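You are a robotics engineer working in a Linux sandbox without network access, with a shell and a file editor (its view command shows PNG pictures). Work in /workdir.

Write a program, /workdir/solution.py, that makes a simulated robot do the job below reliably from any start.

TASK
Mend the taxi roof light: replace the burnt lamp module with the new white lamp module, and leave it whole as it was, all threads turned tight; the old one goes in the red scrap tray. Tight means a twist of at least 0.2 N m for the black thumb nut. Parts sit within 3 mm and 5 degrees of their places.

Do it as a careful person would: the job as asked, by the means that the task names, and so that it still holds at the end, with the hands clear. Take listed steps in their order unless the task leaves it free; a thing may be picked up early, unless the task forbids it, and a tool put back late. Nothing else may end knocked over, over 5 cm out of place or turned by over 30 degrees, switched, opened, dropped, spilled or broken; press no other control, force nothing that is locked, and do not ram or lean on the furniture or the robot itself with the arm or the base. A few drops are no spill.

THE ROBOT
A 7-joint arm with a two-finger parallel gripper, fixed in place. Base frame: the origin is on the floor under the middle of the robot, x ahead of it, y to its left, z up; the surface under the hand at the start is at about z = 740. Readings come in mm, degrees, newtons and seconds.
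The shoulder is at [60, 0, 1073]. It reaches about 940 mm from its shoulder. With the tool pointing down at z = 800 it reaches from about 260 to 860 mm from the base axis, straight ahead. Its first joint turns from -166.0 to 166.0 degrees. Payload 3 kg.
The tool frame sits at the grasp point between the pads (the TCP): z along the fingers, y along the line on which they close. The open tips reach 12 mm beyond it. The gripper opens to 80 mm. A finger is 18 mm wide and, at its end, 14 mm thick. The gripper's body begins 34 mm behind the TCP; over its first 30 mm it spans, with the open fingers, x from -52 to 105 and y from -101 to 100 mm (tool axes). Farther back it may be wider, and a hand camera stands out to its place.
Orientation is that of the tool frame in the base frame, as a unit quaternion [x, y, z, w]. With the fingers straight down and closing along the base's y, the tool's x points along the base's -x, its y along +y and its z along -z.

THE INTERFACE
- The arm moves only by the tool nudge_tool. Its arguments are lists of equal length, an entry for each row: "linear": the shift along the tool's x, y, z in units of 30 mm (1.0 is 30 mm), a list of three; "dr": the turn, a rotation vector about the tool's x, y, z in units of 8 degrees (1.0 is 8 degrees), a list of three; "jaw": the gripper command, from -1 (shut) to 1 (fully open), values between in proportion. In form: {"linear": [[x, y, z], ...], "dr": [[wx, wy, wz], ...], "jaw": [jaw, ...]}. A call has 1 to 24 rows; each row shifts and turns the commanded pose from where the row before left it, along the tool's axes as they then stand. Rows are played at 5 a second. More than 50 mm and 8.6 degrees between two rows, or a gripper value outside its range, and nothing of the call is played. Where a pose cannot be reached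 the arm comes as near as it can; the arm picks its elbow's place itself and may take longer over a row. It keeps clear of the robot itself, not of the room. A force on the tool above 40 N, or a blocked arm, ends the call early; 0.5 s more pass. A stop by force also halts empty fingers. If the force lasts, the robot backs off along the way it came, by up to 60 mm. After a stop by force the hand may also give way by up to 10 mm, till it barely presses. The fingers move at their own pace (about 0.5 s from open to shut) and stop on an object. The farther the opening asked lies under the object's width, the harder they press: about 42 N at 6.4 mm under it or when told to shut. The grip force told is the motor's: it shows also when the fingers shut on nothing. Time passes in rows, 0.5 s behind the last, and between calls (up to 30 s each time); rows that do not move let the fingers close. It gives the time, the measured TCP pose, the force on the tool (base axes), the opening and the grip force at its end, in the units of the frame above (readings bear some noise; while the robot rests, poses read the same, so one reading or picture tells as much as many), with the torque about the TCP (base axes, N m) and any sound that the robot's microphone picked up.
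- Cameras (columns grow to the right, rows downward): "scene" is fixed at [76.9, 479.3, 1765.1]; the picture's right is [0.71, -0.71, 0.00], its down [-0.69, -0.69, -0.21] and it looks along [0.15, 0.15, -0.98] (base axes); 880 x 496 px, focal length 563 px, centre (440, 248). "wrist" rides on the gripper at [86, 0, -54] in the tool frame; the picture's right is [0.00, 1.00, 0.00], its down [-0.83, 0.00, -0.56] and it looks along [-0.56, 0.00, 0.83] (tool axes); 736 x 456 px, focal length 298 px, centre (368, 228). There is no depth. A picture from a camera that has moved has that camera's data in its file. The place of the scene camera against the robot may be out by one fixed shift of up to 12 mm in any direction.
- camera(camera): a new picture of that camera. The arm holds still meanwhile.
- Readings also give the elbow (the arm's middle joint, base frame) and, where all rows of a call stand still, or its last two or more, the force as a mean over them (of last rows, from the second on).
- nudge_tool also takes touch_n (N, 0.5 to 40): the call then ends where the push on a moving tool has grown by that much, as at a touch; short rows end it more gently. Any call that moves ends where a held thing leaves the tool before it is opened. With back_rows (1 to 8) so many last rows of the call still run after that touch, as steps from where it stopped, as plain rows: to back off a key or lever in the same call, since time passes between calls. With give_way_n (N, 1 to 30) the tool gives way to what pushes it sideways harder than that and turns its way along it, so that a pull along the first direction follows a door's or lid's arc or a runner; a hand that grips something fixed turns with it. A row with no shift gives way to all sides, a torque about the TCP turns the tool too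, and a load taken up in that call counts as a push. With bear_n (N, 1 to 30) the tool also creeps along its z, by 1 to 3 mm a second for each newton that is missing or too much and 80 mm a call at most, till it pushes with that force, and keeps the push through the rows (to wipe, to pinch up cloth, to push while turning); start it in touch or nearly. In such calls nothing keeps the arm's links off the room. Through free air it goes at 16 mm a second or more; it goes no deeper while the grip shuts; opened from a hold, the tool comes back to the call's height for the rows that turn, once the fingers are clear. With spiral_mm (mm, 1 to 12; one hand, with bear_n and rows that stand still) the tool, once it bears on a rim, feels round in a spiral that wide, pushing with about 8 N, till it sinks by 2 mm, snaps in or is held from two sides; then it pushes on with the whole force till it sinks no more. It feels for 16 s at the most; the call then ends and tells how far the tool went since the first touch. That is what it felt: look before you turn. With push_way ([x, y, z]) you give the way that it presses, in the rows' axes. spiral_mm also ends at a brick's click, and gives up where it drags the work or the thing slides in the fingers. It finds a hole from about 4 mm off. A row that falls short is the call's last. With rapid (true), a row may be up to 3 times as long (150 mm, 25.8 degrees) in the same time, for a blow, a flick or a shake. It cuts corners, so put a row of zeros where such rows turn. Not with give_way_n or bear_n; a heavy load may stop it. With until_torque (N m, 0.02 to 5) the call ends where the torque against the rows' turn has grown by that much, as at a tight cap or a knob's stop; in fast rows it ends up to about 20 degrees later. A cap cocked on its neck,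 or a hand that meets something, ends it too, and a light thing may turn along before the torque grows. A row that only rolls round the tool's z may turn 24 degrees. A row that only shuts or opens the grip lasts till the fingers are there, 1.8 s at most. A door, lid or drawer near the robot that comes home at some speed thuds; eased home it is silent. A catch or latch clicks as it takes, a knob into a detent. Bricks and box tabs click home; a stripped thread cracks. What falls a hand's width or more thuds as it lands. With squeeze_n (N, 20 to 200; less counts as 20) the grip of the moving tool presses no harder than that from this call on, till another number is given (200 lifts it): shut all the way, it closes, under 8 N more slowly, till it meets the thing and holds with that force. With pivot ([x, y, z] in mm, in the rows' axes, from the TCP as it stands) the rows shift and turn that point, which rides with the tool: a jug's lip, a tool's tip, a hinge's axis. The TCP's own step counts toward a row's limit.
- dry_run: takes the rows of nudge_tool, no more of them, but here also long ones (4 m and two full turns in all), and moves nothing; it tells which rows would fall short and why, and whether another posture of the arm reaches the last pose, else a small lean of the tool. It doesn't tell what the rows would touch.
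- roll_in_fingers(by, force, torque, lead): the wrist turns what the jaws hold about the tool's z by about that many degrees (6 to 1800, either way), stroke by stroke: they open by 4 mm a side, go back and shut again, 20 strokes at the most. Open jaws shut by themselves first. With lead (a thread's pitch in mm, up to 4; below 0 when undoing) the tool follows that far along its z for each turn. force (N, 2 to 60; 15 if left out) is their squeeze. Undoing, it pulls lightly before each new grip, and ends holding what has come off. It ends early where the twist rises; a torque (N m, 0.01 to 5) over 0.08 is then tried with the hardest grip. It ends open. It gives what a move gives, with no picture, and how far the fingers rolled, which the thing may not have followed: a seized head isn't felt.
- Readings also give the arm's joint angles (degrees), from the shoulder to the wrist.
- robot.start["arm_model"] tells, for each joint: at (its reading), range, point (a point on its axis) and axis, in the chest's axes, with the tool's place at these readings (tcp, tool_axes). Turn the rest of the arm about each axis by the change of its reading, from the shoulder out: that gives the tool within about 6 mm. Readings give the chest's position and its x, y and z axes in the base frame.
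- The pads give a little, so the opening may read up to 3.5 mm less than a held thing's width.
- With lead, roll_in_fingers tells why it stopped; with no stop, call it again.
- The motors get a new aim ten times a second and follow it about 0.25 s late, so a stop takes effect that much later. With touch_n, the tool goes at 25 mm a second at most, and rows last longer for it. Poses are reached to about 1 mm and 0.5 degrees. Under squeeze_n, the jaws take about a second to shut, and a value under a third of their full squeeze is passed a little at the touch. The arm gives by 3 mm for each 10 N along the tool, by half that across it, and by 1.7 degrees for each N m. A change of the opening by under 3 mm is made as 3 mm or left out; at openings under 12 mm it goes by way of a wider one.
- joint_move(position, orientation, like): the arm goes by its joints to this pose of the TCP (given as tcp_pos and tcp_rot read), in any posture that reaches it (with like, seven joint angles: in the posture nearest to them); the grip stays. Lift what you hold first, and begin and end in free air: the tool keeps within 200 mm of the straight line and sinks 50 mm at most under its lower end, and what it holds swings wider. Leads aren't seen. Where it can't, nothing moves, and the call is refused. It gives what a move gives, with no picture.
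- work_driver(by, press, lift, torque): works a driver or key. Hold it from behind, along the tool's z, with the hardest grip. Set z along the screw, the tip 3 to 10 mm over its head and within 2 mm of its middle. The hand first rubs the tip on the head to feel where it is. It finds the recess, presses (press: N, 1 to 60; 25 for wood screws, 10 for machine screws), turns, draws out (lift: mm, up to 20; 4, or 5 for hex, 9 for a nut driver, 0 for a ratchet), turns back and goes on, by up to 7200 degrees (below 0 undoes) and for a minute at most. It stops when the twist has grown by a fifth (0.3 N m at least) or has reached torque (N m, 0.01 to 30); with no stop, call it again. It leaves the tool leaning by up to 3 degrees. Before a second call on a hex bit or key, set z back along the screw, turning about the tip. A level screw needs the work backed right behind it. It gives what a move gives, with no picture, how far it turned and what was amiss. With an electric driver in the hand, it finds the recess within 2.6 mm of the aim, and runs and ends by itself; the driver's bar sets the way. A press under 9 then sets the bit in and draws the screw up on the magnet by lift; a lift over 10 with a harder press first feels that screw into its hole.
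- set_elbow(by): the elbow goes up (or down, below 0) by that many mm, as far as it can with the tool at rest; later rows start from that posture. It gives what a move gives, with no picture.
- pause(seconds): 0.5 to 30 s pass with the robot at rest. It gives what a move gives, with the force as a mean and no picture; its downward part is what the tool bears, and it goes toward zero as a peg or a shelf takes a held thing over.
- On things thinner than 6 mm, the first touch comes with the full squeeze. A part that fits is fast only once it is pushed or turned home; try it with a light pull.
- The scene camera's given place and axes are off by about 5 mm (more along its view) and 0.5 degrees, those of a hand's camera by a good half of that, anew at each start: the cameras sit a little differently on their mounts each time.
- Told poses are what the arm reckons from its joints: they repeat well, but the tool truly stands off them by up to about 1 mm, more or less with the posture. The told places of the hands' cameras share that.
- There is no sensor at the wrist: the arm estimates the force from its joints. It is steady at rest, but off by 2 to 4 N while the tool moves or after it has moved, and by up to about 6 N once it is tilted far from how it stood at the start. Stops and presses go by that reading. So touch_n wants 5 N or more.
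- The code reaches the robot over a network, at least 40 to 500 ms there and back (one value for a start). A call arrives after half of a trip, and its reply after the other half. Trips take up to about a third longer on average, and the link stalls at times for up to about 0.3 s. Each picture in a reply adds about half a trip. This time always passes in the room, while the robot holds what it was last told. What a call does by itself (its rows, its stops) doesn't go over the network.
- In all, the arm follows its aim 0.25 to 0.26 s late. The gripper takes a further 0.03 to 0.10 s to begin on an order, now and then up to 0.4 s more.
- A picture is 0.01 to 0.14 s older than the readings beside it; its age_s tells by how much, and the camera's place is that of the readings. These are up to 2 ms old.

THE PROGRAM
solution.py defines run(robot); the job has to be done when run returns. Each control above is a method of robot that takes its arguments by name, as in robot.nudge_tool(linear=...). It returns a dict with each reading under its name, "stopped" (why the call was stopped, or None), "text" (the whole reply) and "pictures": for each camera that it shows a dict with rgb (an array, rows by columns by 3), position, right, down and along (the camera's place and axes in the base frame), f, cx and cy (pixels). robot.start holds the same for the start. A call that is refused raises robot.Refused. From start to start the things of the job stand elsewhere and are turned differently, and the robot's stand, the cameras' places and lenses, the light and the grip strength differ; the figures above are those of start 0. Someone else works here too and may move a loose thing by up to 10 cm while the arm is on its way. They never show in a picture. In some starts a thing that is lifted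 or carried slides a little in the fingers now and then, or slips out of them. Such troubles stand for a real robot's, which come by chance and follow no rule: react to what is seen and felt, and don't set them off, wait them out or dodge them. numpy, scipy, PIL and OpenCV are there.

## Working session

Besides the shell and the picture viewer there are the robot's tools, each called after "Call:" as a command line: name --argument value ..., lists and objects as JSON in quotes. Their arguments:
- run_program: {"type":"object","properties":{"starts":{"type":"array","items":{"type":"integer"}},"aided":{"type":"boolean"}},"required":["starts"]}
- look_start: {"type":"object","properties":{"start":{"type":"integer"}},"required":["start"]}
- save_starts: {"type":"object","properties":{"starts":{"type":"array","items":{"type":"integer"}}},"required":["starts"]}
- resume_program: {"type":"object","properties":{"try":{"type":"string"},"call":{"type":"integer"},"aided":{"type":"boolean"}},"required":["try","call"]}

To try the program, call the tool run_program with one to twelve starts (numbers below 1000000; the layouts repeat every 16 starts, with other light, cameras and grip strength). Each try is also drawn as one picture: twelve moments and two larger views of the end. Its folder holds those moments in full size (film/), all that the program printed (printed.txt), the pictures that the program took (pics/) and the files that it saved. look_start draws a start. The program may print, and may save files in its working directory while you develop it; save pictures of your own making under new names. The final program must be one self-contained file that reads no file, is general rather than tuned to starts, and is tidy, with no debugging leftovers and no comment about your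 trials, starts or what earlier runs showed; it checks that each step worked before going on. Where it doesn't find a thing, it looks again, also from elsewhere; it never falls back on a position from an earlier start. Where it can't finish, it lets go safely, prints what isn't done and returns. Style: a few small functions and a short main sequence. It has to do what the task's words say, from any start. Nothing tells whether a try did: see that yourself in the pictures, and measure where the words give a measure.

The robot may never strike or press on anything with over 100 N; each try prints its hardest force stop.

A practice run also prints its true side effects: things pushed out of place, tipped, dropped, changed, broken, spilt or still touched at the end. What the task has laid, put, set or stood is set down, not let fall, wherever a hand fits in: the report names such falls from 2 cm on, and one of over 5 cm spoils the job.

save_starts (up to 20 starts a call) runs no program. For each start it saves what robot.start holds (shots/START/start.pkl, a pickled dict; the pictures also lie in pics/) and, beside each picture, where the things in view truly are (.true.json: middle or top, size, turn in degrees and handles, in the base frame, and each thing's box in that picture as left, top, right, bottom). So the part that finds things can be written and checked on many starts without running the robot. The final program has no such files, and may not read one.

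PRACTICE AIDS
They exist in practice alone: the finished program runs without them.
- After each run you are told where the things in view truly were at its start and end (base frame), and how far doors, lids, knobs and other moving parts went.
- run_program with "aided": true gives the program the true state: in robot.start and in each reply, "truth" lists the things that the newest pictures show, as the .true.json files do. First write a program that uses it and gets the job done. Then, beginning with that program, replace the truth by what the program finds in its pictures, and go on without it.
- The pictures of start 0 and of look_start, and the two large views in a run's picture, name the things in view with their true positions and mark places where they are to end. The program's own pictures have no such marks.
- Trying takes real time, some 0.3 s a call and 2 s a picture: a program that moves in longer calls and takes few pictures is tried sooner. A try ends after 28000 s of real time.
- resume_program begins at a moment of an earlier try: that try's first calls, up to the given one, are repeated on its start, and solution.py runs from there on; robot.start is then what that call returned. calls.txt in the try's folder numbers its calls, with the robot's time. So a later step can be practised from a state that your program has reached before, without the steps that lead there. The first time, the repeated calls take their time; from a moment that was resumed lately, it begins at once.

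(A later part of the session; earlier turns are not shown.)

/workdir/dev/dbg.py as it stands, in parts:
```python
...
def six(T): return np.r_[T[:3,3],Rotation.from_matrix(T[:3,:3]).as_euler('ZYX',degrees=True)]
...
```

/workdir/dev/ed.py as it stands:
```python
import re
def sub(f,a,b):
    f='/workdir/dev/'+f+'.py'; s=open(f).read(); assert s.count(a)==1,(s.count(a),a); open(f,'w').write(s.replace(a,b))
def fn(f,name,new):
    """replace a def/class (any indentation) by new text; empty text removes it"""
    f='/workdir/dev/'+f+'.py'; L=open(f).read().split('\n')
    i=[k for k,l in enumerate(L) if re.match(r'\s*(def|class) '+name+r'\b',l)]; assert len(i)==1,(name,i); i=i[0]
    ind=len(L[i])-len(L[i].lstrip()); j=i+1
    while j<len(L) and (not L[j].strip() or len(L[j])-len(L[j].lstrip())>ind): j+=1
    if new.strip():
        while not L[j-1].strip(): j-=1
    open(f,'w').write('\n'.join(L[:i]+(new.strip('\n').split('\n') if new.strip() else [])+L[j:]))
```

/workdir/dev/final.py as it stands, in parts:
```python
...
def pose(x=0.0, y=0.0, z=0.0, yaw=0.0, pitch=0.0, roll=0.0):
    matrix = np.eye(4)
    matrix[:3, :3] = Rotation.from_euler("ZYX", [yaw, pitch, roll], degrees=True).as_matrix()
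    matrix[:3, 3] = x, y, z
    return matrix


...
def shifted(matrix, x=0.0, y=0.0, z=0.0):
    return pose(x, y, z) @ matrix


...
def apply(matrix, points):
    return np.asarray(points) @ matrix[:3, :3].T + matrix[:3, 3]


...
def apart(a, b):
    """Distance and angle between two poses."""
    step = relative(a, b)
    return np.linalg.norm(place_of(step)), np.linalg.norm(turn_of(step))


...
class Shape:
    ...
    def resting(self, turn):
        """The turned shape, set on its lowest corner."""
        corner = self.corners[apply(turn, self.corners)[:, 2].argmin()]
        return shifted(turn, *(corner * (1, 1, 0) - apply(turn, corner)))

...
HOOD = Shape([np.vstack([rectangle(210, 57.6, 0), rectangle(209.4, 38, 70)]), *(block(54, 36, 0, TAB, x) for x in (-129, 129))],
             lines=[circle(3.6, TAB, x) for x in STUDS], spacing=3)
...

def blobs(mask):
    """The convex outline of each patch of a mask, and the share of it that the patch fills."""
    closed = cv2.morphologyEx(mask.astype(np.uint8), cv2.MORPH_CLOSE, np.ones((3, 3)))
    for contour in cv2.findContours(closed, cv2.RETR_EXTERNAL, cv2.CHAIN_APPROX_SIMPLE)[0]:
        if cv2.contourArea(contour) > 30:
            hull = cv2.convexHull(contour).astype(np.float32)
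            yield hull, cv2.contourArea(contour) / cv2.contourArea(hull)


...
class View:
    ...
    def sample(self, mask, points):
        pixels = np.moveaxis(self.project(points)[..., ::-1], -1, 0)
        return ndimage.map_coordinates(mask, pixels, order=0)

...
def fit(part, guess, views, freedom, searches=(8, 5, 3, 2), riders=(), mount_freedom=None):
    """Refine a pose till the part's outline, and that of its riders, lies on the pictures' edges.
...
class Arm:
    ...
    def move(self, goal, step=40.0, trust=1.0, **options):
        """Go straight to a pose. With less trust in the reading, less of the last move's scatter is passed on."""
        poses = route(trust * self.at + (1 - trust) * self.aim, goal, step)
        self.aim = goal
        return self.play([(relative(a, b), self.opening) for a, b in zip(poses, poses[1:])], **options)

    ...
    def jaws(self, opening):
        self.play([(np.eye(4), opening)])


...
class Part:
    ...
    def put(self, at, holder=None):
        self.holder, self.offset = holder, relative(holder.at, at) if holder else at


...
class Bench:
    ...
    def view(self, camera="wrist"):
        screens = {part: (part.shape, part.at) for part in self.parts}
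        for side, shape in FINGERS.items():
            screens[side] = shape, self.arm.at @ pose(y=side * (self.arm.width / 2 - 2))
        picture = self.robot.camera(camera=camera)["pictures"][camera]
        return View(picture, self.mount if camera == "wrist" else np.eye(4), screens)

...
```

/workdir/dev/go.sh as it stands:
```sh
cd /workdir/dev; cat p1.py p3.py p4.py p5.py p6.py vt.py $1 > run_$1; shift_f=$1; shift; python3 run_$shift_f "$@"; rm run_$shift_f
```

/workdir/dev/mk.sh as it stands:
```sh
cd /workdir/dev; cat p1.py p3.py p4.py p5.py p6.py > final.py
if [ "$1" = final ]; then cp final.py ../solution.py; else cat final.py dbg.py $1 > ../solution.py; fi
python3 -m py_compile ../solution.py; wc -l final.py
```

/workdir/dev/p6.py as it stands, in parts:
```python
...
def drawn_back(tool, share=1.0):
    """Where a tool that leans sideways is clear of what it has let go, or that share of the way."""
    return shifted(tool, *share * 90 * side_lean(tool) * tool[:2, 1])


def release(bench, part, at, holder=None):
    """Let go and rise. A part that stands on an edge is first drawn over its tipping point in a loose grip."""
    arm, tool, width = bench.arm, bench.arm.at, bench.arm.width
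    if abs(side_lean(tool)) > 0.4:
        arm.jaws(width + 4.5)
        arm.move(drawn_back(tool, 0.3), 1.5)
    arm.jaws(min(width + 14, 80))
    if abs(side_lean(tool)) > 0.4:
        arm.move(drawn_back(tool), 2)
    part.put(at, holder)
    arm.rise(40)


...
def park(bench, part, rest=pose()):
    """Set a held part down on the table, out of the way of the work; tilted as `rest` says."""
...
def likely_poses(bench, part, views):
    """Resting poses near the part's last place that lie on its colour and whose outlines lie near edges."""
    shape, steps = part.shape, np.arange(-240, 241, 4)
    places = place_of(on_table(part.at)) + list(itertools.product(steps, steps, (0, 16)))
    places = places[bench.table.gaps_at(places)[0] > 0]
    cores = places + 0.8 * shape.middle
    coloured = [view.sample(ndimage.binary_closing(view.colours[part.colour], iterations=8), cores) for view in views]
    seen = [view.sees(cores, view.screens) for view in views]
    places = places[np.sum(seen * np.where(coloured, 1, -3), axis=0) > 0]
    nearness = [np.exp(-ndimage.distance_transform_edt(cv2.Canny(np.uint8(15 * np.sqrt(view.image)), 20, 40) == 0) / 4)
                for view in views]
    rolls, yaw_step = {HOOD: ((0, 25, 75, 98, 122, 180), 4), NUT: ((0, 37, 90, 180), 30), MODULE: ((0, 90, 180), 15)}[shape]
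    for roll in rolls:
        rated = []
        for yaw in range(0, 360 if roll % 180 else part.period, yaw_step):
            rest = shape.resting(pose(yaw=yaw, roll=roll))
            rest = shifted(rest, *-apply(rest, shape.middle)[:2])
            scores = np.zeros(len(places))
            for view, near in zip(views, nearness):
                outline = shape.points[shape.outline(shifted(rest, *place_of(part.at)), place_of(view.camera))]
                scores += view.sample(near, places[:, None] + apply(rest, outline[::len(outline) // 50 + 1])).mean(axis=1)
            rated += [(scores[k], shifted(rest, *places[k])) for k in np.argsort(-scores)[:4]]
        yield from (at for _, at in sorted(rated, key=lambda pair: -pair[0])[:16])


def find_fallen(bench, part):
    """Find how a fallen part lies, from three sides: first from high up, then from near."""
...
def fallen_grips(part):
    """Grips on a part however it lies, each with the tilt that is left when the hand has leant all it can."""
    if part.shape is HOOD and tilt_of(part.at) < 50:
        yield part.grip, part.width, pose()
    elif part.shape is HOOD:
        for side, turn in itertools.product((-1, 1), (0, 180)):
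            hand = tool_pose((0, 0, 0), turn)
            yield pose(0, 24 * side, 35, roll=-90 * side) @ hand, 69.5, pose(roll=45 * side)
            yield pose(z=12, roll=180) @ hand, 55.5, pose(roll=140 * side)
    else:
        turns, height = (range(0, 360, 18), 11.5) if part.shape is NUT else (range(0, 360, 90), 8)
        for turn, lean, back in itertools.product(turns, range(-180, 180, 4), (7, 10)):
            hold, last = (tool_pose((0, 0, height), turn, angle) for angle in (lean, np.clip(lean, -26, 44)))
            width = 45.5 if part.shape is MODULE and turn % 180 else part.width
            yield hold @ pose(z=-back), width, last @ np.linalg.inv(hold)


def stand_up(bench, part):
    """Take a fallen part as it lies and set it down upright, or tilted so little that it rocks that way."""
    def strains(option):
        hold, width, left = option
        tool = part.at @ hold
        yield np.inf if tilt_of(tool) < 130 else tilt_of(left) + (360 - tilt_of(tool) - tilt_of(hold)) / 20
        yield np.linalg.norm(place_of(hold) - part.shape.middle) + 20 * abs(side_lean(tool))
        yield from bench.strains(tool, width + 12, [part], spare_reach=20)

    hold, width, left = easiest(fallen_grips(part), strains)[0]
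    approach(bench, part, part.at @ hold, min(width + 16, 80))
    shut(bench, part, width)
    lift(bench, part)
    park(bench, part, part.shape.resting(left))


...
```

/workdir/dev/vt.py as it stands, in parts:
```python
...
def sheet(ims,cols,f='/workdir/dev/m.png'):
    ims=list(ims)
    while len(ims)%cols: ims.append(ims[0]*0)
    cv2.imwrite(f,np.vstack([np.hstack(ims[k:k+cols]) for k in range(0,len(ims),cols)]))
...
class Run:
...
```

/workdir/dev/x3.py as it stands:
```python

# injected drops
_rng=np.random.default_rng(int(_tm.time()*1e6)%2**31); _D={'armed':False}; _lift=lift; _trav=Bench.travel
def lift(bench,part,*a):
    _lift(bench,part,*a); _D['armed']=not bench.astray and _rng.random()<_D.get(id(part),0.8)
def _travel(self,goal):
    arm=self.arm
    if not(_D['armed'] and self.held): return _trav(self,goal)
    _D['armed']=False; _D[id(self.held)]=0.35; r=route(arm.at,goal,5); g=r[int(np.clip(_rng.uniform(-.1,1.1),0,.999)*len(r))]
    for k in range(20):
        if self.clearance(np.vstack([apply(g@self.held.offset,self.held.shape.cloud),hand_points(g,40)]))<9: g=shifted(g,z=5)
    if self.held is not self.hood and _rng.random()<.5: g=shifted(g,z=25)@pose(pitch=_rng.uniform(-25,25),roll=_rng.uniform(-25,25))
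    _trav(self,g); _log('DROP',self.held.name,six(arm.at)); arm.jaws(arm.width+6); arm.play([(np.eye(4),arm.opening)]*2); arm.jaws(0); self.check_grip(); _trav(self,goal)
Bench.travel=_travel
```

```bash
cd /workdir/runs; cut -c1-200 021_start48/log.txt | grep "FALLEN\|!!\|\*\|SEE\|= free\|= lower\|= shut" | head -80; cd ../dev; cat > b1.py <<'E'
R=Run(21,48); ks=list(R.V); ims=[]
for k in ks[-6:]:
    v=R.view(k); ims.append(cv2.resize(v.image[:,:,::-1].clip(0,255).astype(np.uint8),(460,285)))
sheet(ims,3)
E
sh go.sh b1.py
```

```text
  27  509.1    FALLEN hood [281. 619. 764.] tilt 98 truth (array([-1.,  0.,  0.]), 98)
  35  539.9     = shut  [284.1, 619.5, 787.4] F [1.4, 0.3, -1.8] w 69.4 43.7 cpu0
  36  541.4      = free_spot [ 15.   675.   740.   -43.99   0.     0.  ] [284.3, 619.3, 812.8] F [0.5, 0.3, -2.1] w 69.4 43.7 cpu7
  38  551.7       * nudge_tool {'stopped': 'stopped in row 8: the held thing left the tool; the commanded pose is now the measured one'} [177.3, 647.9, 841.2] F [1.2, 0.5, -0.3] w 0.0
  38  551.7     !! park Trouble('the hood slipped out of the fingers') w 0.0
  55  603.2    FALLEN hood [255. 647. 772.] tilt 116 truth (array([0., 0., 1.]), 116)
  66  638.2     = shut  [265.9, 647.6, 794.1] F [-1.1, 0.8, -2.2] w 69.4 43.8 cpu0
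  67  639.8      = free_spot [ 15.   675.   740.   -43.94   0.     0.  ] [265.4, 647.8, 819.1] F [0.0, 0.4, -5.0] w 69.4 43.9 cpu5
  75  655.6      = lower -0.56 [26.2, 686.9, 802.2] F [2.4, -0.4, 1.9] w 69.4 44.0 cpu0
  76  655.6     SEE down [26.2, 686.9, 802.2] [2.4, -0.4, 1.9] 69.4 (45, [37.0, 699.0, 785.0], array([-0.4,  0.8, 23.6]))
  78  656.7     SEE loose [26.2, 686.0, 800.3] [2.1, 0.7, 1.7] 74.5 (46, [38.0, 699.0, 785.0], array([-0.5, -1.6, 23.2]))
  80  658.3     SEE 0.15 [22.2, 682.5, 803.2] [4.2, 1.1, -0.9] 74.5 (43, [36.0, 698.0, 785.0], array([-0.6, -1.7, 27.5]))
  82  660.2     SEE 0.3 [16.7, 676.8, 801.4] [2.8, 1.0, -0.4] 74.5 (33, [30.0, 692.0, 785.0], array([-0.8, -2.6, 25.9]))
  84  661.2     SEE open [16.8, 676.8, 801.4] [2.7, 1.2, -0.3] 80.0 (30, [29.0, 690.0, 785.0], array([-0.2, -1. , 24.3]))
  86  662.9     SEE 0.5 [9.9, 671.0, 802.0] [2.6, 1.9, 0.6] 80.0 (0, [14.0, 675.0, 775.0], array([ 0.4, 15.1, 23.1]))
  88  664.7     SEE 0.75 [3.0, 662.8, 802.4] [3.2, 0.1, -0.2] 80.0 (0, [14.0, 675.0, 775.0], array([-0.3,  7.9, 31. ]))
  90  666.6     SEE 1 [-4.8, 654.7, 802.2] [4.1, 0.9, -0.8] 80.0 (0, [14.0, 675.0, 775.0], array([-0.3, -0.2, 38.8]))
  92  668.2     SEE up [-4.6, 654.5, 841.7] [2.5, 0.8, -2.1] 80.0 (0, [14.0, 675.0, 775.0], array([-0.3, 27.7, 66.7]))
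 107  714.4    FALLEN hood [ 14. 676. 774.] tilt 0 truth (array([-0., -1.,  1.]), 0)
 123  751.8    = shut  [15.1, 676.1, 791.1] F [0.9, 0.9, -1.9] w 46.0 43.6 cpu0
 124  753.3   = free_spot [645.  135.  740.  146.3   0.    0. ] [15.2, 675.5, 815.8] F [0.5, -1.2, -3.0] w 46.0 43.9 cpu16
 147  838.7    FALLEN hood [625. 109. 763.] tilt 98 truth (array([-0.,  0.,  1.]), 98)
 158  869.7     = shut  [624.0, 105.2, 785.8] F [0.4, 0.8, -0.4] w 69.8 43.7 cpu0
 159  871.2      = free_spot [300.   630.   740.    86.74   0.     0.  ] [623.0, 105.7, 810.7] F [-0.3, 2.3, -1.9] w 69.8 44.2 cpu9
 168  897.2      = lower 0.96 [282.9, 630.1, 802.8] F [-2.1, -2.9, 4.7] w 69.0 40.6 cpu0
 169  897.2     SEE down [282.9, 630.1, 802.8] [-2.1, -2.9, 4.7] 69.0 (48, [267.0, 632.0, 785.0], array([-0.9, -1.3, 23.9]))
 171  899.4     SEE loose [282.9, 630.0, 802.8] [-1.5, -0.8, -2.3] 74.1 (84, [254.0, 635.0, 774.0], array([-3.2,  0.2, 41. ]))
 173  901.0     SEE 0.15 [289.6, 629.2, 799.4] [-3.0, 0.2, -3.4] 74.1 (84, [254.0, 635.0, 774.0], array([-3.6,  7.3, 43.4]))
 175  902.9     SEE 0.3 [296.6, 629.7, 802.6] [-1.5, -0.6, -3.6] 74.1 (84, [254.0, 635.0, 774.0], array([-2.7, 10. , 50.5]))
 177  903.9     SEE open [296.5, 629.7, 802.6] [-1.6, -0.5, -3.5] 80.0 (84, [254.0, 635.0, 774.0], array([-2.7,  9.9, 50.5]))
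 179  905.6     SEE 0.5 [305.1, 628.2, 803.8] [-1.4, 0.7, -2.7] 80.0 (84, [254.0, 635.0, 774.0], array([-3.7, 15.2, 57.5]))
 181  907.4     SEE 0.75 [316.9, 628.3, 801.8] [-3.3, 1.8, -2.6] 80.0 (84, [254.0, 635.0, 774.0], array([-2.9, 24.9, 64.4]))
 183  909.3     SEE 1 [327.4, 627.6, 803.3] [-0.2, -0.4, -4.1] 80.0 (84, [254.0, 635.0, 774.0], array([-3. , 31.2, 72.9]))
 185  910.9     SEE up [327.2, 627.5, 843.0] [-1.1, -1.1, -2.5] 80.0 (84, [254.0, 635.0, 774.0], array([ -3. ,   3. , 100.8]))
 200  958.5    FALLEN hood [254. 636. 774.] tilt 84 truth (array([ 0., -1.,  0.]), 84)
 211  992.8     = shut  [256.3, 636.2, 797.4] F [-0.5, -0.1, -1.4] w 69.8 43.9 cpu0
 212  994.4      = free_spot [315.  645.  740.   81.8   0.    0. ] [255.8, 635.9, 822.1] F [0.0, 1.6, -3.6] w 69.8 44.0 cpu8
 220 1010.9      = lower -0.16 [299.1, 647.2, 801.9] F [-0.6, 1.6, 0.3] w 69.8 44.3 cpu0
 221 1010.9     SEE down [299.1, 647.2, 801.9] [-0.6, 1.6, 0.3] 69.8 (45, [282.0, 649.0, 785.0], array([ 0.5, -0. , 24.1]))
 223 1012.0     SEE loose [298.9, 647.0, 800.1] [-2.6, 0.5, -3.3] 74.9 (46, [281.0, 649.0, 785.0], array([ 0.4,  1.8, 23.4]))
 225 1013.6     SEE 0.15 [305.6, 646.1, 801.6] [-1.5, 1.4, -3.1] 74.9 (42, [285.0, 649.0, 785.0], array([-0.1,  2.7, 26.5]))
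 227 1015.2     SEE 0.3 [312.1, 644.8, 801.9] [-2.3, 0.3, -3.4] 74.9 (34, [292.0, 648.0, 785.0], array([-0.4,  2.2, 26.4]))
 229 1016.1     SEE open [311.8, 644.9, 801.8] [-2.4, 1.2, -3.4] 79.6 (31, [293.0, 648.0, 785.0], array([-0.5,  1.6, 25.4]))
 231 1017.8     SEE 0.5 [322.0, 643.6, 802.9] [-0.7, 0.9, -4.6] 79.6 (0, [316.0, 644.0, 775.0], array([  0. , -15.7,  23.9]))
 233 1019.6     SEE 0.75 [332.2, 642.6, 801.5] [-1.8, 0.2, -5.0] 79.6 (0, [316.0, 644.0, 775.0], array([ 0.7, -7.6, 30.1]))
 235 1021.4     SEE 1 [343.0, 640.8, 801.5] [-2.4, -0.1, -4.1] 79.6 (0, [316.0, 644.0, 775.0], array([ 0.4,  0.1, 38. ]))
 237 1023.1     SEE up [343.5, 640.2, 841.4] [-2.4, 1.4, -2.8] 79.6 (0, [316.0, 644.0, 775.0], array([ -0.4, -27.9,  66.3]))
 253 1070.1    FALLEN hood [316. 645. 774.] tilt 0 truth (array([ 0., -1.,  1.]), 0)
 268 1105.7    = shut  [316.0, 644.3, 790.8] F [-2.5, 0.3, -2.7] w 46.0 44.4 cpu0
 269 1107.2   = free_spot [390.   450.   740.   -48.05   0.     0.  ] [315.9, 644.3, 815.4] F [-0.2, 1.1, -3.9] w 46.0 43.6 cpu11
 290 1179.7   FALLEN hood [353. 414. 763.] tilt 99 truth (array([-0.,  0.,  1.]), 98)
 301 1211.3    = shut  [350.6, 411.3, 786.4] F [0.0, 0.4, 3.0] w 69.8 43.5 cpu0
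 302 1212.9     = free_spot [375.   435.   740.   -49.75   0.     0.  ] [350.9, 411.3, 811.0] F [0.6, 0.4, -2.7] w 69.8 43.9 cpu33
 310 1251.0     = lower -0.14 [352.7, 415.7, 793.8] F [1.5, -0.2, 3.7] w 69.8 43.9 cpu0
 311 1251.0    SEE down [352.7, 415.7, 793.8] [1.5, -0.2, 3.7] 69.8 (140, [366.0, 427.0, 779.0], array([ 0.1,  0.1, 22.9]))
 313 1252.8    SEE loose [352.8, 416.3, 795.8] [2.5, 0.2, 4.9] 74.5 (134, [369.0, 430.0, 778.0], array([ 0.2,  0.1, 27.7]))
 315 1254.6    SEE 0.15 [347.5, 411.2, 790.1] [1.4, 0.0, 0.2] 73.7 (145, [363.0, 425.0, 780.0], array([-0.4, -5.8, 22.3]))
 317 1256.2    SEE 0.3 [342.9, 406.4, 793.9] [1.4, -1.1, -0.3] 73.7 (147, [362.0, 424.0, 780.0], array([-1. , -6.1, 28.8]))
 319 1257.1    SEE open [342.9, 406.4, 793.9] [1.3, -1.1, -0.1] 80.0 (144, [364.0, 425.0, 779.0], array([-0.4, -6.7, 31.1]))
 321 1258.7    SEE 0.5 [336.3, 401.4, 793.9] [1.8, -0.3, -0.1] 80.0 (150, [361.0, 423.0, 780.0], array([ -0.4, -10.5,  34. ]))
 323 1260.6    SEE 0.75 [327.0, 393.8, 794.1] [1.1, 1.7, -1.9] 80.0 (180, [345.0, 410.0, 775.0], array([-0.7, -0.7, 30.8]))
 325 1262.4    SEE 1 [319.3, 386.9, 793.4] [0.9, 0.1, -1.3] 80.0 (180, [345.0, 410.0, 775.0], array([-0.6, -8. , 38.3]))
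 327 1264.0    SEE up [319.0, 386.8, 832.9] [1.5, -0.6, -0.2] 80.0 (180, [345.0, 410.0, 775.0], array([-0.6, 21.9, 63.9]))
 342 1309.4    !! find_fallen Trouble('the fallen hood is nowhere to be seen') w 80.0
 342 1309.4    FALLEN hood [384. 442. 775.] tilt 0 truth (array([-39., -32.,   0.]), 180)
 359 1376.4    !! find_fallen Trouble('the fallen hood is nowhere to be seen') w 80.0
 359 1376.4    FALLEN hood [384. 442. 775.] tilt 0 truth (array([-39., -32.,   0.]), 180)
 376 1441.4    !! find_fallen Trouble('the fallen hood is nowhere to be seen') w 80.0
 376 1441.4    FALLEN hood [384. 442. 775.] tilt 0 truth (array([-39., -32.,   0.]), 180)
 393 1508.0    !! find_fallen Trouble('the fallen hood is nowhere to be seen') w 80.0
 393 1508.0    FALLEN hood [384. 442. 775.] tilt 0 truth (array([-39., -32.,   0.]), 180)
 410 1575.3    !! find_fallen Trouble('the fallen hood is nowhere to be seen') w 80.0
 410 1575.3    FALLEN hood [384. 442. 775.] tilt 0 truth (array([-39., -32.,   0.]), 180)
 428 1641.8    !! find_fallen Trouble('the fallen hood is nowhere to be seen') w 80.0
 428 1641.8    FALLEN hood [384. 442. 775.] tilt 0 truth (array([-39., -32.,   0.]), 180)
 445 1709.2    !! find_fallen Trouble('the fallen hood is nowhere to be seen') w 80.0
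 445 1709.2    FALLEN hood [384. 442. 775.] tilt 0 truth (array([-39., -32.,   0.]), 180)
 462 1774.6    !! find_fallen Trouble('the fallen hood is nowhere to be seen') w 80.0
 462 1774.6    FALLEN hood [384. 442. 775.] tilt 0 truth (array([-39., -32.,   0.]), 180)
```

View /workdir/dev/m.png

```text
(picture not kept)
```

```bash
cd /workdir/dev; cat > e12.py <<'E'
from ed import *
sub('p6','pose(0, 24 * side, 35, roll=-90 * side) @ hand, 69.5, pose(roll=45 * side)','pose(0, 23.3 * side, 35, roll=-90 * side) @ hand, 69.5, pose(roll=42 * side)')
sub('p6','arm.jaws(width + 4.5)','arm.jaws(width + 3.5)')
sub('p6','arm.move(drawn_back(tool, 0.3), 1.5)','arm.move(drawn_back(tool, 0.28), 1.5)')
sub('p6','share * 90 *','share * 75 *')
sub('p6','park(bench, part, part.shape.resting(left))','park(bench, part, shifted(part.shape.resting(left), z=1.5))')
sub('p6','''view.sample(ndimage.binary_closing(view.colours[part.colour], iterations=8), cores)''','''view.sample(closed(view.colours[part.colour], 61 if shape is HOOD else 15), cores)''')
sub('p3','''def blobs(mask):''','''def closed(mask, gap):
    return cv2.morphologyEx(mask.astype(np.uint8), cv2.MORPH_CLOSE, np.ones((gap, gap)))


def blobs(mask):''')
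sub('p3','''    closed = cv2.morphologyEx(mask.astype(np.uint8), cv2.MORPH_CLOSE, np.ones((3, 3)))
    for contour in cv2.findContours(closed,''','''    for contour in cv2.findContours(closed(mask, 3),''')
E
python3 e12.py; cat a9.py; cat > b3.py <<'E'
R=Run(int(sys.argv[1]),int(sys.argv[2])); F=[f for f in R.F if f[1].startswith('fallen')]
for i in map(int,sys.argv[3:]):
    n,name,g,ks=F[i]; b=R.b; vs=[R.view(k) for k in ks]
    part=R.part(name[7:]) if 'nut' not in name else min(b.nuts,key=lambda n:apart(n.at,g)[0])
    part.put(g); it=iter(vs); b.view_from=lambda t:next(it); b.arm.jaws=lambda o:0
    class T:
        def gaps_at(s,p): return [np.ones(len(p))]
    b.table=T(); t0=time.time()
    try: find_fallen(b,part)
    except Trouble as e: print(e)
    print(name,apply(part.at,part.shape.middle),six(part.at)[3:],[(t['centre'],t['tilt']) for t in vs[-1].truth if name.split()[-1] in t['name']],time.time()-t0, fit(part,part.at,vs[3:],(1,1,1,1,1,1))[1])
E
sh go.sh b3.py 21 48 -1 -2
```

```text
ims=[]
for s in (47,48):
    R=Run(17,s); b=R.b; ks=[k for k in R.V if k>345 and R.V[k]['kind']=='wrist' and R.V[k]['tool'][2,3]>1000][:3]
    views=[R.view(k) for k in ks]; part=b.hood
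    class T: gaps_at=lambda p:[np.ones(len(p))]
    b.table=T
    for v in views: del v.screens[part]
    t0=time.time(); G=list(likely_poses(b,part,views)); t1=time.time()
    fits=sorted((fit(part,g,views,(10,10,10,20,20,20),(12,8,5,3,2)) for g in G),key=lambda r:-r[1]); print(t1-t0,time.time()-t1,[round(q,2) for a,q in fits[::4]],six(fits[0][0]))
    ims+=[draw(v,[(part,fits[0][0])],(400,260)) for v in views]
sheet(ims,3)
fallen hood [345.23 409.74 774.51] [-49.83  -0.04 179.8 ] [([345.0, 410.0, 775.0], 180)] 40.67866587638855 0.9861111111111112
fallen hood [345.28 409.76 774.38] [ -49.8    -0.05 -179.98] [([345.0, 410.0, 775.0], 180)] 40.58259057998657 0.9870020964360586
```

```bash
cd /workdir/dev; sh mk.sh x3.py
```

```text
1378 final.py
```

Call:
run_program --starts '[32,33,34,35,36,53,39,40,42,44,45,46]' --aided true

```text
start 32: the program ran to its end; ended at 1093 s after 454 calls; force stops 2, the hardest at 40 N; side effects: taxi module is still touched; picture: runs/022_start32/film.png
truly, at the start (base frame, mm): roof light base middle [208.0, 703.0, 756.0], turned -93.0 degrees; yellow taxi hood middle [208.0, 703.0, 789.0], turned -93.0 degrees; white lamp module middle [1.0, 820.0, 747.0], turned -173.0 degrees; black thumb nut middle [214.0, 841.0, 767.0], turned -93.0 degrees; black thumb nut middle [201.0, 565.0, 767.0], turned -93.0 degrees; red scrap tray top [489.0, 562.0, 744.0], turned -37.0 degrees
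truly, at the end (base frame, mm): roof light base middle [201.0, 613.0, 756.0], turned -85.0 degrees; yellow taxi hood middle [342.0, 615.0, 775.0], turned -85.0 degrees; white lamp module middle [196.0, 677.0, 762.0], turned -85.0 degrees; white lamp module middle [335.0, 374.0, 1044.0], turned -71.0 degrees; white lamp module middle [207.0, 549.0, 762.0], turned -85.0 degrees; black thumb nut middle [46.0, 749.0, 748.0], turned -147.0 degrees; black thumb nut middle [286.0, 420.0, 748.0], turned 37.0 degrees; burnt lamp module middle [490.0, 563.0, 751.0], turned -38.0 degrees; red scrap tray top [489.0, 562.0, 744.0], turned -37.0 degrees; red arrow face middle [578.0, 359.0, 758.0], turned 45.0 degrees; red scrap tray middle [489.0, 562.0, 757.0], turned -37.0 degrees
remove_nut: the thumb nut slipped out of the fingers
remove_nut: the thumb nut slipped out of the fingers
fit_new: the new module slipped out of the fingers
fit_new: the arm was stopped on its way
fit_new: the arm was stopped on its way
fit_new: the arm was stopped on its way
fit_new: the arm was stopped on its way
fit_new: the arm was stopped on its way
fit_new: the arm was stopped on its way
fit_new: the arm was stopped on its way
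let_go: the arm was stopped on its way
let_go: the arm was stopped on its way
let_go: the arm was stopped on its way
let_go: the arm was stopped on its way
let_go: the arm was stopped on its way
let_go: the arm was stopped on its way
let_go: the arm was stopped on its way
let_go: the arm was stopped on its way
Not done: fit new, refit hood, refit nut, refit nut, return light, withdraw

start 33: the program ran to its end; ended at 693 s after 188 calls; force stops 2, the hardest at 53 N; side effects: taxi nut is still touched; picture: runs/022_start33/film.png
truly, at the start (base frame, mm): roof light base middle [290.0, 710.0, 756.0], turned -19.0 degrees; yellow taxi hood middle [290.0, 710.0, 789.0], turned -19.0 degrees; white lamp module middle [69.0, 694.0, 747.0], turned 173.0 degrees; black thumb nut middle [159.0, 756.0, 767.0], turned -19.0 degrees; black thumb nut middle [420.0, 664.0, 767.0], turned -19.0 degrees; red scrap tray top [567.0, 582.0, 744.0], turned -72.0 degrees
truly, at the end (base frame, mm): roof light base middle [289.0, 710.0, 756.0], turned -19.0 degrees; yellow taxi hood middle [289.0, 710.0, 789.0], turned -19.0 degrees; white lamp module middle [69.0, 694.0, 747.0], turned 173.0 degrees; black thumb nut middle [250.0, 506.0, 1012.0], turned -110.0 degrees; black thumb nut middle [419.0, 664.0, 767.0], turned -19.0 degrees; red scrap tray top [567.0, 582.0, 744.0], turned -72.0 degrees; red scrap tray middle [567.0, 582.0, 757.0], turned -72.0 degrees
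remove_nut: the thumb nut slipped out of the fingers
remove_nut: the thumb nut is no longer where it was
remove_nut: the arm was stopped on its way
remove_nut: the arm was stopped on its way
remove_nut: the arm was stopped on its way
remove_nut: the arm was stopped on its way
remove_nut: the arm was stopped on its way
remove_nut: the arm was stopped on its way
let_go: the arm was stopped on its way
let_go: the arm was stopped on its way
let_go: the arm was stopped on its way
let_go: the arm was stopped on its way
let_go: the arm was stopped on its way
let_go: the arm was stopped on its way
let_go: the arm was stopped on its way
let_go: the arm was stopped on its way
Not done: remove nut, remove nut, remove hood, find burnt, scrap burnt, fit new, refit hood, refit nut, refit nut, return light, withdraw

start 34: the program ran to its end; ended at 1349 s after 555 calls; force stops 0; side effects: none; picture: runs/022_start34/film.png
truly, at the start (base frame, mm): roof light base middle [168.0, 688.0, 756.0], turned 9.0 degrees; yellow taxi hood middle [168.0, 688.0, 789.0], turned 9.0 degrees; white lamp module middle [79.0, 823.0, 747.0], turned 55.0 degrees; black thumb nut middle [32.0, 666.0, 767.0], turned 9.0 degrees; black thumb nut middle [304.0, 710.0, 767.0], turned 9.0 degrees; red scrap tray top [455.0, 541.0, 744.0], turned 170.0 degrees; red scrap tray middle [455.0, 541.0, 757.0], turned 170.0 degrees; red arrow face middle [578.0, 288.0, 758.0], turned 45.0 degrees
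truly, at the end (base frame, mm): roof light base middle [169.0, 688.0, 756.0], turned 9.0 degrees; yellow taxi hood middle [300.0, 496.0, 775.0], turned 79.0 degrees; white lamp module middle [106.0, 678.0, 762.0], turned 9.0 degrees; white lamp module middle [79.0, 823.0, 747.0], turned 55.0 degrees; white lamp module middle [233.0, 699.0, 762.0], turned 9.0 degrees; black thumb nut middle [-45.0, 690.0, 748.0], turned -28.0 degrees; black thumb nut middle [376.0, 645.0, 748.0], turned 34.0 degrees; burnt lamp module middle [168.0, 683.0, 768.0], turned 21.0 degrees; red scrap tray top [455.0, 541.0, 744.0], turned 170.0 degrees; red scrap tray middle [455.0, 541.0, 757.0], turned 170.0 degrees; roof light leaflet middle [515.0, 844.0, 873.0], turned -46.0 degrees
remove_nut: the thumb nut slipped out of the fingers
remove_nut: the thumb nut is no longer where it was
remove_hood: the hood slipped out of the fingers
scrap_burnt: the burnt module slipped out of the fingers
scrap_burnt: the fingers met something on their way down
scrap_burnt: the fingers met something on their way down
scrap_burnt: the fingers met something on their way down
scrap_burnt: the fingers met something on their way down
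scrap_burnt: the fingers met something on their way down
scrap_burnt: the fingers met something on their way down
scrap_burnt: the fingers met something on their way down
Not done: scrap burnt, fit new, refit hood, refit nut, refit nut, return light, withdraw

start 35: the program ran to its end; ended at 905 s after 250 calls; force stops 2, the hardest at 58 N; side effects: taxi nut is still touched; picture: runs/022_start35/film.png
truly, at the start (base frame, mm): roof light base middle [295.0, 689.0, 756.0], turned -93.0 degrees; yellow taxi hood middle [295.0, 689.0, 789.0], turned -93.0 degrees; white lamp module middle [124.0, 806.0, 747.0], turned 110.0 degrees; black thumb nut middle [302.0, 827.0, 767.0], turned -93.0 degrees; black thumb nut middle [289.0, 551.0, 767.0], turned -93.0 degrees; red scrap tray top [441.0, 524.0, 744.0], turned -44.0 degrees
truly, at the end (base frame, mm): roof light base middle [276.0, 599.0, 756.0], turned -85.0 degrees; yellow taxi hood middle [276.0, 599.0, 789.0], turned -85.0 degrees; white lamp module middle [124.0, 806.0, 747.0], turned 110.0 degrees; black thumb nut middle [325.0, 383.0, 999.0], turned 41.0 degrees; black thumb nut middle [289.0, 462.0, 767.0], turned -85.0 degrees; red scrap tray top [441.0, 524.0, 744.0], turned -44.0 degrees; red scrap tray middle [441.0, 524.0, 757.0], turned -44.0 degrees; red arrow face middle [613.0, 323.0, 758.0], turned 45.0 degrees
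remove_nut: the thumb nut slipped out of the fingers
remove_nut: the thumb nut met something on its way down
remove_nut: the arm was stopped on its way
remove_nut: the arm was stopped on its way
remove_nut: the arm was stopped on its way
remove_nut: the arm was stopped on its way
remove_nut: the arm was stopped on its way
remove_nut: the arm was stopped on its way
let_go: the arm was stopped on its way
let_go: the arm was stopped on its way
let_go: the arm was stopped on its way
let_go: the arm was stopped on its way
let_go: the arm was stopped on its way
let_go: the arm was stopped on its way
let_go: the arm was stopped on its way
let_go: the arm was stopped on its way
Not done: remove nut, remove nut, remove hood, find burnt, scrap burnt, fit new, refit hood, refit nut, refit nut, return light, withdraw

start 36: the program ran to its end; ended at 864 s after 391 calls; force stops 14, the hardest at 52 N; side effects: taxi burnt is still touched; picture: runs/022_start36/film.png
truly, at the start (base frame, mm): roof light base middle [269.0, 692.0, 756.0], turned -42.0 degrees; yellow taxi hood middle [269.0, 692.0, 789.0], turned -42.0 degrees; white lamp module middle [202.0, 605.0, 747.0], turned -54.0 degrees; black thumb nut middle [167.0, 784.0, 767.0], turned -42.0 degrees; black thumb nut middle [371.0, 599.0, 767.0], turned -42.0 degrees; red scrap tray top [528.0, 515.0, 744.0], turned -117.0 degrees
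truly, at the end (base frame, mm): roof light base middle [260.0, 658.0, 756.0], turned -43.0 degrees; yellow taxi hood middle [149.0, 541.0, 775.0], turned -43.0 degrees; white lamp module middle [213.0, 701.0, 762.0], turned -43.0 degrees; white lamp module middle [202.0, 605.0, 747.0], turned -54.0 degrees; white lamp module middle [307.0, 614.0, 762.0], turned -43.0 degrees; black thumb nut middle [46.0, 751.0, 748.0], turned 101.0 degrees; black thumb nut middle [391.0, 465.0, 748.0], turned 51.0 degrees; burnt lamp module middle [358.0, 392.0, 778.0], turned -114.0 degrees; red scrap tray top [528.0, 515.0, 744.0], turned -117.0 degrees; red scrap tray middle [528.0, 515.0, 757.0], turned -117.0 degrees; red arrow face middle [648.0, 288.0, 758.0], turned 45.0 degrees
remove_nut: the arm was stopped on its way
remove_nut: the thumb nut slipped out of the fingers
scrap_burnt: the burnt module slipped out of the fingers
scrap_burnt: row 18 steps farther than a row can; nothing moved
scrap_burnt: the arm was stopped on its way
scrap_burnt: the arm was stopped on its way
scrap_burnt: the arm was stopped on its way
scrap_burnt: the arm was stopped on its way
scrap_burnt: the arm was stopped on its way
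scrap_burnt: the arm was stopped on its way
let_go: the arm was stopped on its way
let_go: the arm was stopped on its way
let_go: the arm was stopped on its way
let_go: the arm was stopped on its way
let_go: the arm was stopped on its way
let_go: the arm was stopped on its way
let_go: the arm was stopped on its way
let_go: the arm was stopped on its way
Not done: scrap burnt, fit new, refit hood, refit nut, refit nut, return light, withdraw

start 53: the program ran to its end; ended at 1717 s after 901 calls; force stops 2, the hardest at 45 N; side effects: none; picture: runs/022_start53/film.png
truly, at the start (base frame, mm): roof light base middle [337.0, 616.0, 756.0], turned -30.0 degrees; yellow taxi hood middle [337.0, 616.0, 789.0], turned -30.0 degrees; white lamp module middle [66.0, 595.0, 747.0], turned -33.0 degrees; black thumb nut middle [217.0, 685.0, 767.0], turned -30.0 degrees; black thumb nut middle [457.0, 548.0, 767.0], turned -30.0 degrees; red scrap tray top [472.0, 330.0, 744.0], turned 63.0 degrees; red scrap tray middle [472.0, 330.0, 757.0], turned 63.0 degrees; red arrow face middle [684.0, 111.0, 758.0], turned 45.0 degrees
truly, at the end (base frame, mm): roof light base middle [337.0, 617.0, 756.0], turned -30.0 degrees; yellow taxi hood middle [337.0, 617.0, 789.0], turned -30.0 degrees; black thumb nut middle [218.0, 685.0, 767.0], turned -121.0 degrees; black thumb nut middle [457.0, 548.0, 767.0], turned -86.0 degrees; burnt lamp module middle [434.0, 349.0, 753.0], turned -50.0 degrees; red scrap tray top [472.0, 330.0, 744.0], turned 63.0 degrees; red scrap tray middle [472.0, 330.0, 757.0], turned 63.0 degrees
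remove_nut: the thumb nut slipped out of the fingers
remove_nut: the thumb nut slipped out of the fingers
remove_nut: the thumb nut met something on its way down
scrap_burnt: the burnt module slipped out of the fingers
fit_new: the new module slipped out of the fingers
fit_new: the new module is no longer where it was
The light is mended.

start 39: the program ran to its end; ended at 975 s after 274 calls; force stops 3, the hardest at 59 N; side effects: taxi nut is still touched; picture: runs/022_start39/film.png
truly, at the start (base frame, mm): roof light base middle [254.0, 697.0, 756.0], turned -44.0 degrees; yellow taxi hood middle [254.0, 697.0, 789.0], turned -44.0 degrees; white lamp module middle [114.0, 653.0, 747.0], turned -173.0 degrees; black thumb nut middle [155.0, 793.0, 767.0], turned -44.0 degrees; black thumb nut middle [353.0, 602.0, 767.0], turned -44.0 degrees; red scrap tray top [488.0, 580.0, 744.0], turned -35.0 degrees
truly, at the end (base frame, mm): roof light base middle [243.0, 666.0, 756.0], turned -44.0 degrees; yellow taxi hood middle [243.0, 666.0, 789.0], turned -44.0 degrees; white lamp module middle [114.0, 653.0, 747.0], turned -173.0 degrees; black thumb nut middle [357.0, 483.0, 1025.0], turned 99.0 degrees; black thumb nut middle [342.0, 570.0, 767.0], turned -44.0 degrees; red scrap tray top [484.0, 579.0, 744.0], turned -36.0 degrees; red scrap tray middle [484.0, 579.0, 757.0], turned -36.0 degrees; red arrow face middle [613.0, 323.0, 758.0], turned 45.0 degrees
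remove_nut: the thumb nut slipped out of the fingers
remove_nut: the fallen thumb nut is nowhere to be seen
remove_nut: the arm was stopped on its way
remove_nut: the arm was stopped on its way
remove_nut: the arm was stopped on its way
remove_nut: the arm was stopped on its way
remove_nut: the arm was stopped on its way
remove_nut: the arm was stopped on its way
let_go: the arm was stopped on its way
let_go: the arm was stopped on its way
let_go: the arm was stopped on its way
let_go: the arm was stopped on its way
let_go: the arm was stopped on its way
let_go: the arm was stopped on its way
let_go: the arm was stopped on its way
let_go: the arm was stopped on its way
Not done: remove nut, remove nut, remove hood, find burnt, scrap burnt, fit new, refit hood, refit nut, refit nut, return light, withdraw

start 40: the program ran to its end; ended at 1164 s after 311 calls; force stops 2, the hardest at 40 N; side effects: taxi nut is still touched; picture: runs/022_start40/film.png
truly, at the start (base frame, mm): roof light base middle [342.0, 631.0, 756.0], turned -83.0 degrees; yellow taxi hood middle [342.0, 631.0, 789.0], turned -83.0 degrees; white lamp module middle [100.0, 646.0, 747.0], turned -127.0 degrees; black thumb nut middle [327.0, 768.0, 767.0], turned -83.0 degrees; black thumb nut middle [358.0, 494.0, 767.0], turned -83.0 degrees; red scrap tray top [566.0, 496.0, 744.0], turned -36.0 degrees
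truly, at the end (base frame, mm): roof light base middle [317.0, 598.0, 756.0], turned -75.0 degrees; yellow taxi hood middle [317.0, 598.0, 789.0], turned -75.0 degrees; white lamp module middle [100.0, 646.0, 747.0], turned -127.0 degrees; black thumb nut middle [179.0, 735.0, 748.0], turned 24.0 degrees; black thumb nut middle [355.0, 371.0, 1020.0], turned -86.0 degrees; red scrap tray top [566.0, 496.0, 744.0], turned -36.0 degrees; red scrap tray middle [566.0, 496.0, 757.0], turned -36.0 degrees; red arrow face middle [684.0, 253.0, 758.0], turned 45.0 degrees
remove_nut: the thumb nut slipped out of the fingers
remove_nut: the thumb nut slipped out of the fingers
remove_nut: the thumb nut is no longer where it was
remove_nut: the arm was stopped on its way
remove_nut: the arm was stopped on its way
remove_nut: the arm was stopped on its way
remove_nut: the arm was stopped on its way
remove_nut: the arm was stopped on its way
remove_nut: the arm was stopped on its way
let_go: the arm was stopped on its way
let_go: the arm was stopped on its way
let_go: the arm was stopped on its way
let_go: the arm was stopped on its way
let_go: the arm was stopped on its way
let_go: the arm was stopped on its way
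let_go: the arm was stopped on its way
let_go: the arm was stopped on its way
Not done: remove nut, remove hood, find burnt, scrap burnt, fit new, refit hood, refit nut, refit nut, return light, withdraw

start 42: the program ran to its end; ended at 806 s after 373 calls; force stops 1, the hardest at 59 N; side effects: taxi burnt is still touched; picture: runs/022_start42/film.png
truly, at the start (base frame, mm): roof light base middle [235.0, 703.0, 756.0], turned -50.0 degrees; yellow taxi hood middle [235.0, 703.0, 789.0], turned -50.0 degrees; white lamp module middle [64.0, 659.0, 747.0], turned -114.0 degrees; black thumb nut middle [147.0, 809.0, 767.0], turned -50.0 degrees; black thumb nut middle [324.0, 597.0, 767.0], turned -50.0 degrees; red scrap tray top [521.0, 602.0, 744.0], turned -76.0 degrees; red arrow face middle [613.0, 323.0, 758.0], turned 45.0 degrees
truly, at the end (base frame, mm): roof light base middle [231.0, 661.0, 756.0], turned -42.0 degrees; yellow taxi hood middle [210.0, 479.0, 775.0], turned -43.0 degrees; white lamp module middle [183.0, 704.0, 762.0], turned -42.0 degrees; white lamp module middle [64.0, 659.0, 747.0], turned -114.0 degrees; white lamp module middle [278.0, 618.0, 762.0], turned -42.0 degrees; black thumb nut middle [17.0, 750.0, 748.0], turned 67.0 degrees; black thumb nut middle [404.0, 496.0, 748.0], turned 4.0 degrees; burnt lamp module middle [386.0, 378.0, 1194.0], turned 157.0 degrees; red scrap tray top [521.0, 602.0, 744.0], turned -76.0 degrees
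remove_nut: the thumb nut slipped out of the fingers
scrap_burnt: the burnt module slipped out of the fingers
scrap_burnt: the arm was stopped on its way
scrap_burnt: the arm was stopped on its way
scrap_burnt: the arm was stopped on its way
scrap_burnt: the arm was stopped on its way
scrap_burnt: the arm was stopped on its way
scrap_burnt: the arm was stopped on its way
scrap_burnt: the arm was stopped on its way
let_go: the arm was stopped on its way
let_go: the arm was stopped on its way
let_go: the arm was stopped on its way
let_go: the arm was stopped on its way
let_go: the arm was stopped on its way
let_go: the arm was stopped on its way
let_go: the arm was stopped on its way
let_go: the arm was stopped on its way
Not done: scrap burnt, fit new, refit hood, refit nut, refit nut, return light, withdraw

start 44: the program ran to its end; ended at 2736 s after 1467 calls; force stops 0; side effects: none; picture: runs/022_start44/film.png
truly, at the start (base frame, mm): roof light base middle [223.0, 670.0, 756.0], turned -18.0 degrees; yellow taxi hood middle [223.0, 670.0, 789.0], turned -18.0 degrees; white lamp module middle [63.0, 840.0, 747.0], turned 148.0 degrees; black thumb nut middle [92.0, 712.0, 767.0], turned -18.0 degrees; black thumb nut middle [354.0, 627.0, 767.0], turned -18.0 degrees; red scrap tray top [410.0, 442.0, 744.0], turned -53.0 degrees
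truly, at the end (base frame, mm): roof light base middle [281.0, 645.0, 756.0], turned -14.0 degrees; yellow taxi hood middle [246.0, 567.0, 775.0], turned -15.0 degrees; white lamp module middle [219.0, 661.0, 762.0], turned -14.0 degrees; white lamp module middle [281.0, 645.0, 762.0], turned 165.0 degrees; white lamp module middle [341.0, 619.0, 763.0], turned -61.0 degrees; black thumb nut middle [-16.0, 720.0, 748.0], turned 179.0 degrees; roof light leaflet middle [456.0, 870.0, 873.0], turned -41.0 degrees; red arrow face middle [613.0, 323.0, 758.0], turned 45.0 degrees
remove_nut: the thumb nut slipped out of the fingers
scrap_burnt: the burnt module slipped out of the fingers
scrap_burnt: the fallen burnt module is nowhere to be seen
scrap_burnt: the fallen burnt module is nowhere to be seen
fit_new: the new module slipped out of the fingers
fit_new: the new module is no longer where it was
fit_new: the new module slipped out of the fingers
refit_hood: the hood sits badly in the fingers
refit_hood: the hood did not go into its place
refit_hood: the hood did not go into its place
refit_hood: the hood did not go into its place
refit_hood: the hood did not go into its place
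refit_hood: the hood did not go into its place
refit_hood: the hood did not go into its place
refit_hood: the hood did not go into its place
Not done: refit hood, refit nut, refit nut, return light, withdraw

start 45: the program ran to its end; ended at 598 s after 257 calls; force stops 2, the hardest at 58 N; side effects: taxi nut on the floor; picture: runs/022_start45/film.png
truly, at the start (base frame, mm): roof light base middle [294.0, 689.0, 756.0], turned -4.0 degrees; yellow taxi hood middle [294.0, 689.0, 789.0], turned -4.0 degrees; white lamp module middle [181.0, 840.0, 747.0], turned -81.0 degrees; black thumb nut middle [157.0, 699.0, 767.0], turned -4.0 degrees; black thumb nut middle [432.0, 679.0, 767.0], turned -4.0 degrees; red scrap tray top [534.0, 576.0, 744.0], turned 162.0 degrees; red arrow face middle [684.0, 323.0, 758.0], turned 45.0 degrees
truly, at the end (base frame, mm): roof light base middle [293.0, 675.0, 756.0], turned -4.0 degrees; yellow taxi hood middle [293.0, 675.0, 789.0], turned -4.0 degrees; white lamp module middle [181.0, 840.0, 747.0], turned -81.0 degrees; black thumb nut middle [431.0, 665.0, 767.0], turned -4.0 degrees; red scrap tray top [534.0, 576.0, 744.0], turned 162.0 degrees; red scrap tray middle [534.0, 576.0, 757.0], turned 162.0 degrees; roof light leaflet middle [639.0, 867.0, 873.0], turned -45.0 degrees
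remove_nut: the thumb nut slipped out of the fingers
remove_nut: the fallen thumb nut is nowhere to be seen
remove_nut: the thumb nut is no longer where it was
remove_nut: the arm was stopped on its way
remove_nut: the arm was stopped on its way
remove_nut: the fallen thumb nut is nowhere to be seen
remove_nut: the fallen thumb nut is nowhere to be seen
remove_nut: the fallen thumb nut is nowhere to be seen
Not done: remove nut, remove nut, remove hood, find burnt, scrap burnt, fit new, refit hood, refit nut, refit nut, return light, withdraw

start 46: the program ran to its end; ended at 1143 s after 316 calls; force stops 1, the hardest at 55 N; side effects: taxi nut is still touched; picture: runs/022_start46/film.png
truly, at the start (base frame, mm): roof light base middle [327.0, 724.0, 756.0], turned 2.0 degrees; yellow taxi hood middle [327.0, 724.0, 789.0], turned 2.0 degrees; white lamp module middle [214.0, 851.0, 747.0], turned 64.0 degrees; black thumb nut middle [189.0, 720.0, 767.0], turned 2.0 degrees; black thumb nut middle [465.0, 728.0, 767.0], turned 2.0 degrees; red scrap tray top [505.0, 545.0, 744.0], turned -38.0 degrees; red scrap tray middle [505.0, 545.0, 757.0], turned -38.0 degrees; red arrow face middle [719.0, 288.0, 758.0], turned 45.0 degrees
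truly, at the end (base frame, mm): roof light base middle [299.0, 679.0, 756.0], turned -7.0 degrees; yellow taxi hood middle [299.0, 679.0, 789.0], turned -7.0 degrees; black thumb nut middle [45.0, 735.0, 748.0], turned -169.0 degrees; black thumb nut middle [347.0, 451.0, 1126.0], turned -49.0 degrees; red scrap tray top [505.0, 545.0, 744.0], turned -38.0 degrees; red scrap tray middle [505.0, 545.0, 757.0], turned -38.0 degrees
remove_nut: the thumb nut slipped out of the fingers
remove_nut: the thumb nut slipped out of the fingers
remove_nut: the thumb nut is no longer where it was
remove_nut: the arm was stopped on its way
remove_nut: row 1 steps farther than a row can; nothing moved
remove_nut: row 1 steps farther than a row can; nothing moved
remove_nut: row 1 steps farther than a row can; nothing moved
remove_nut: row 1 steps farther than a row can; nothing moved
remove_nut: row 1 steps farther than a row can; nothing moved
let_go: row 1 steps farther than a row can; nothing moved
let_go: row 1 steps farther than a row can; nothing moved
let_go: row 1 steps farther than a row can; nothing moved
let_go: row 1 steps farther than a row can; nothing moved
let_go: row 1 steps farther than a row can; nothing moved
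let_go: row 1 steps farther than a row can; nothing moved
let_go: row 1 steps farther than a row can; nothing moved
let_go: row 1 steps farther than a row can; nothing moved
Not done: remove nut, remove hood, find burnt, scrap burnt, fit new, refit hood, refit nut, refit nut, return light, withdraw
```

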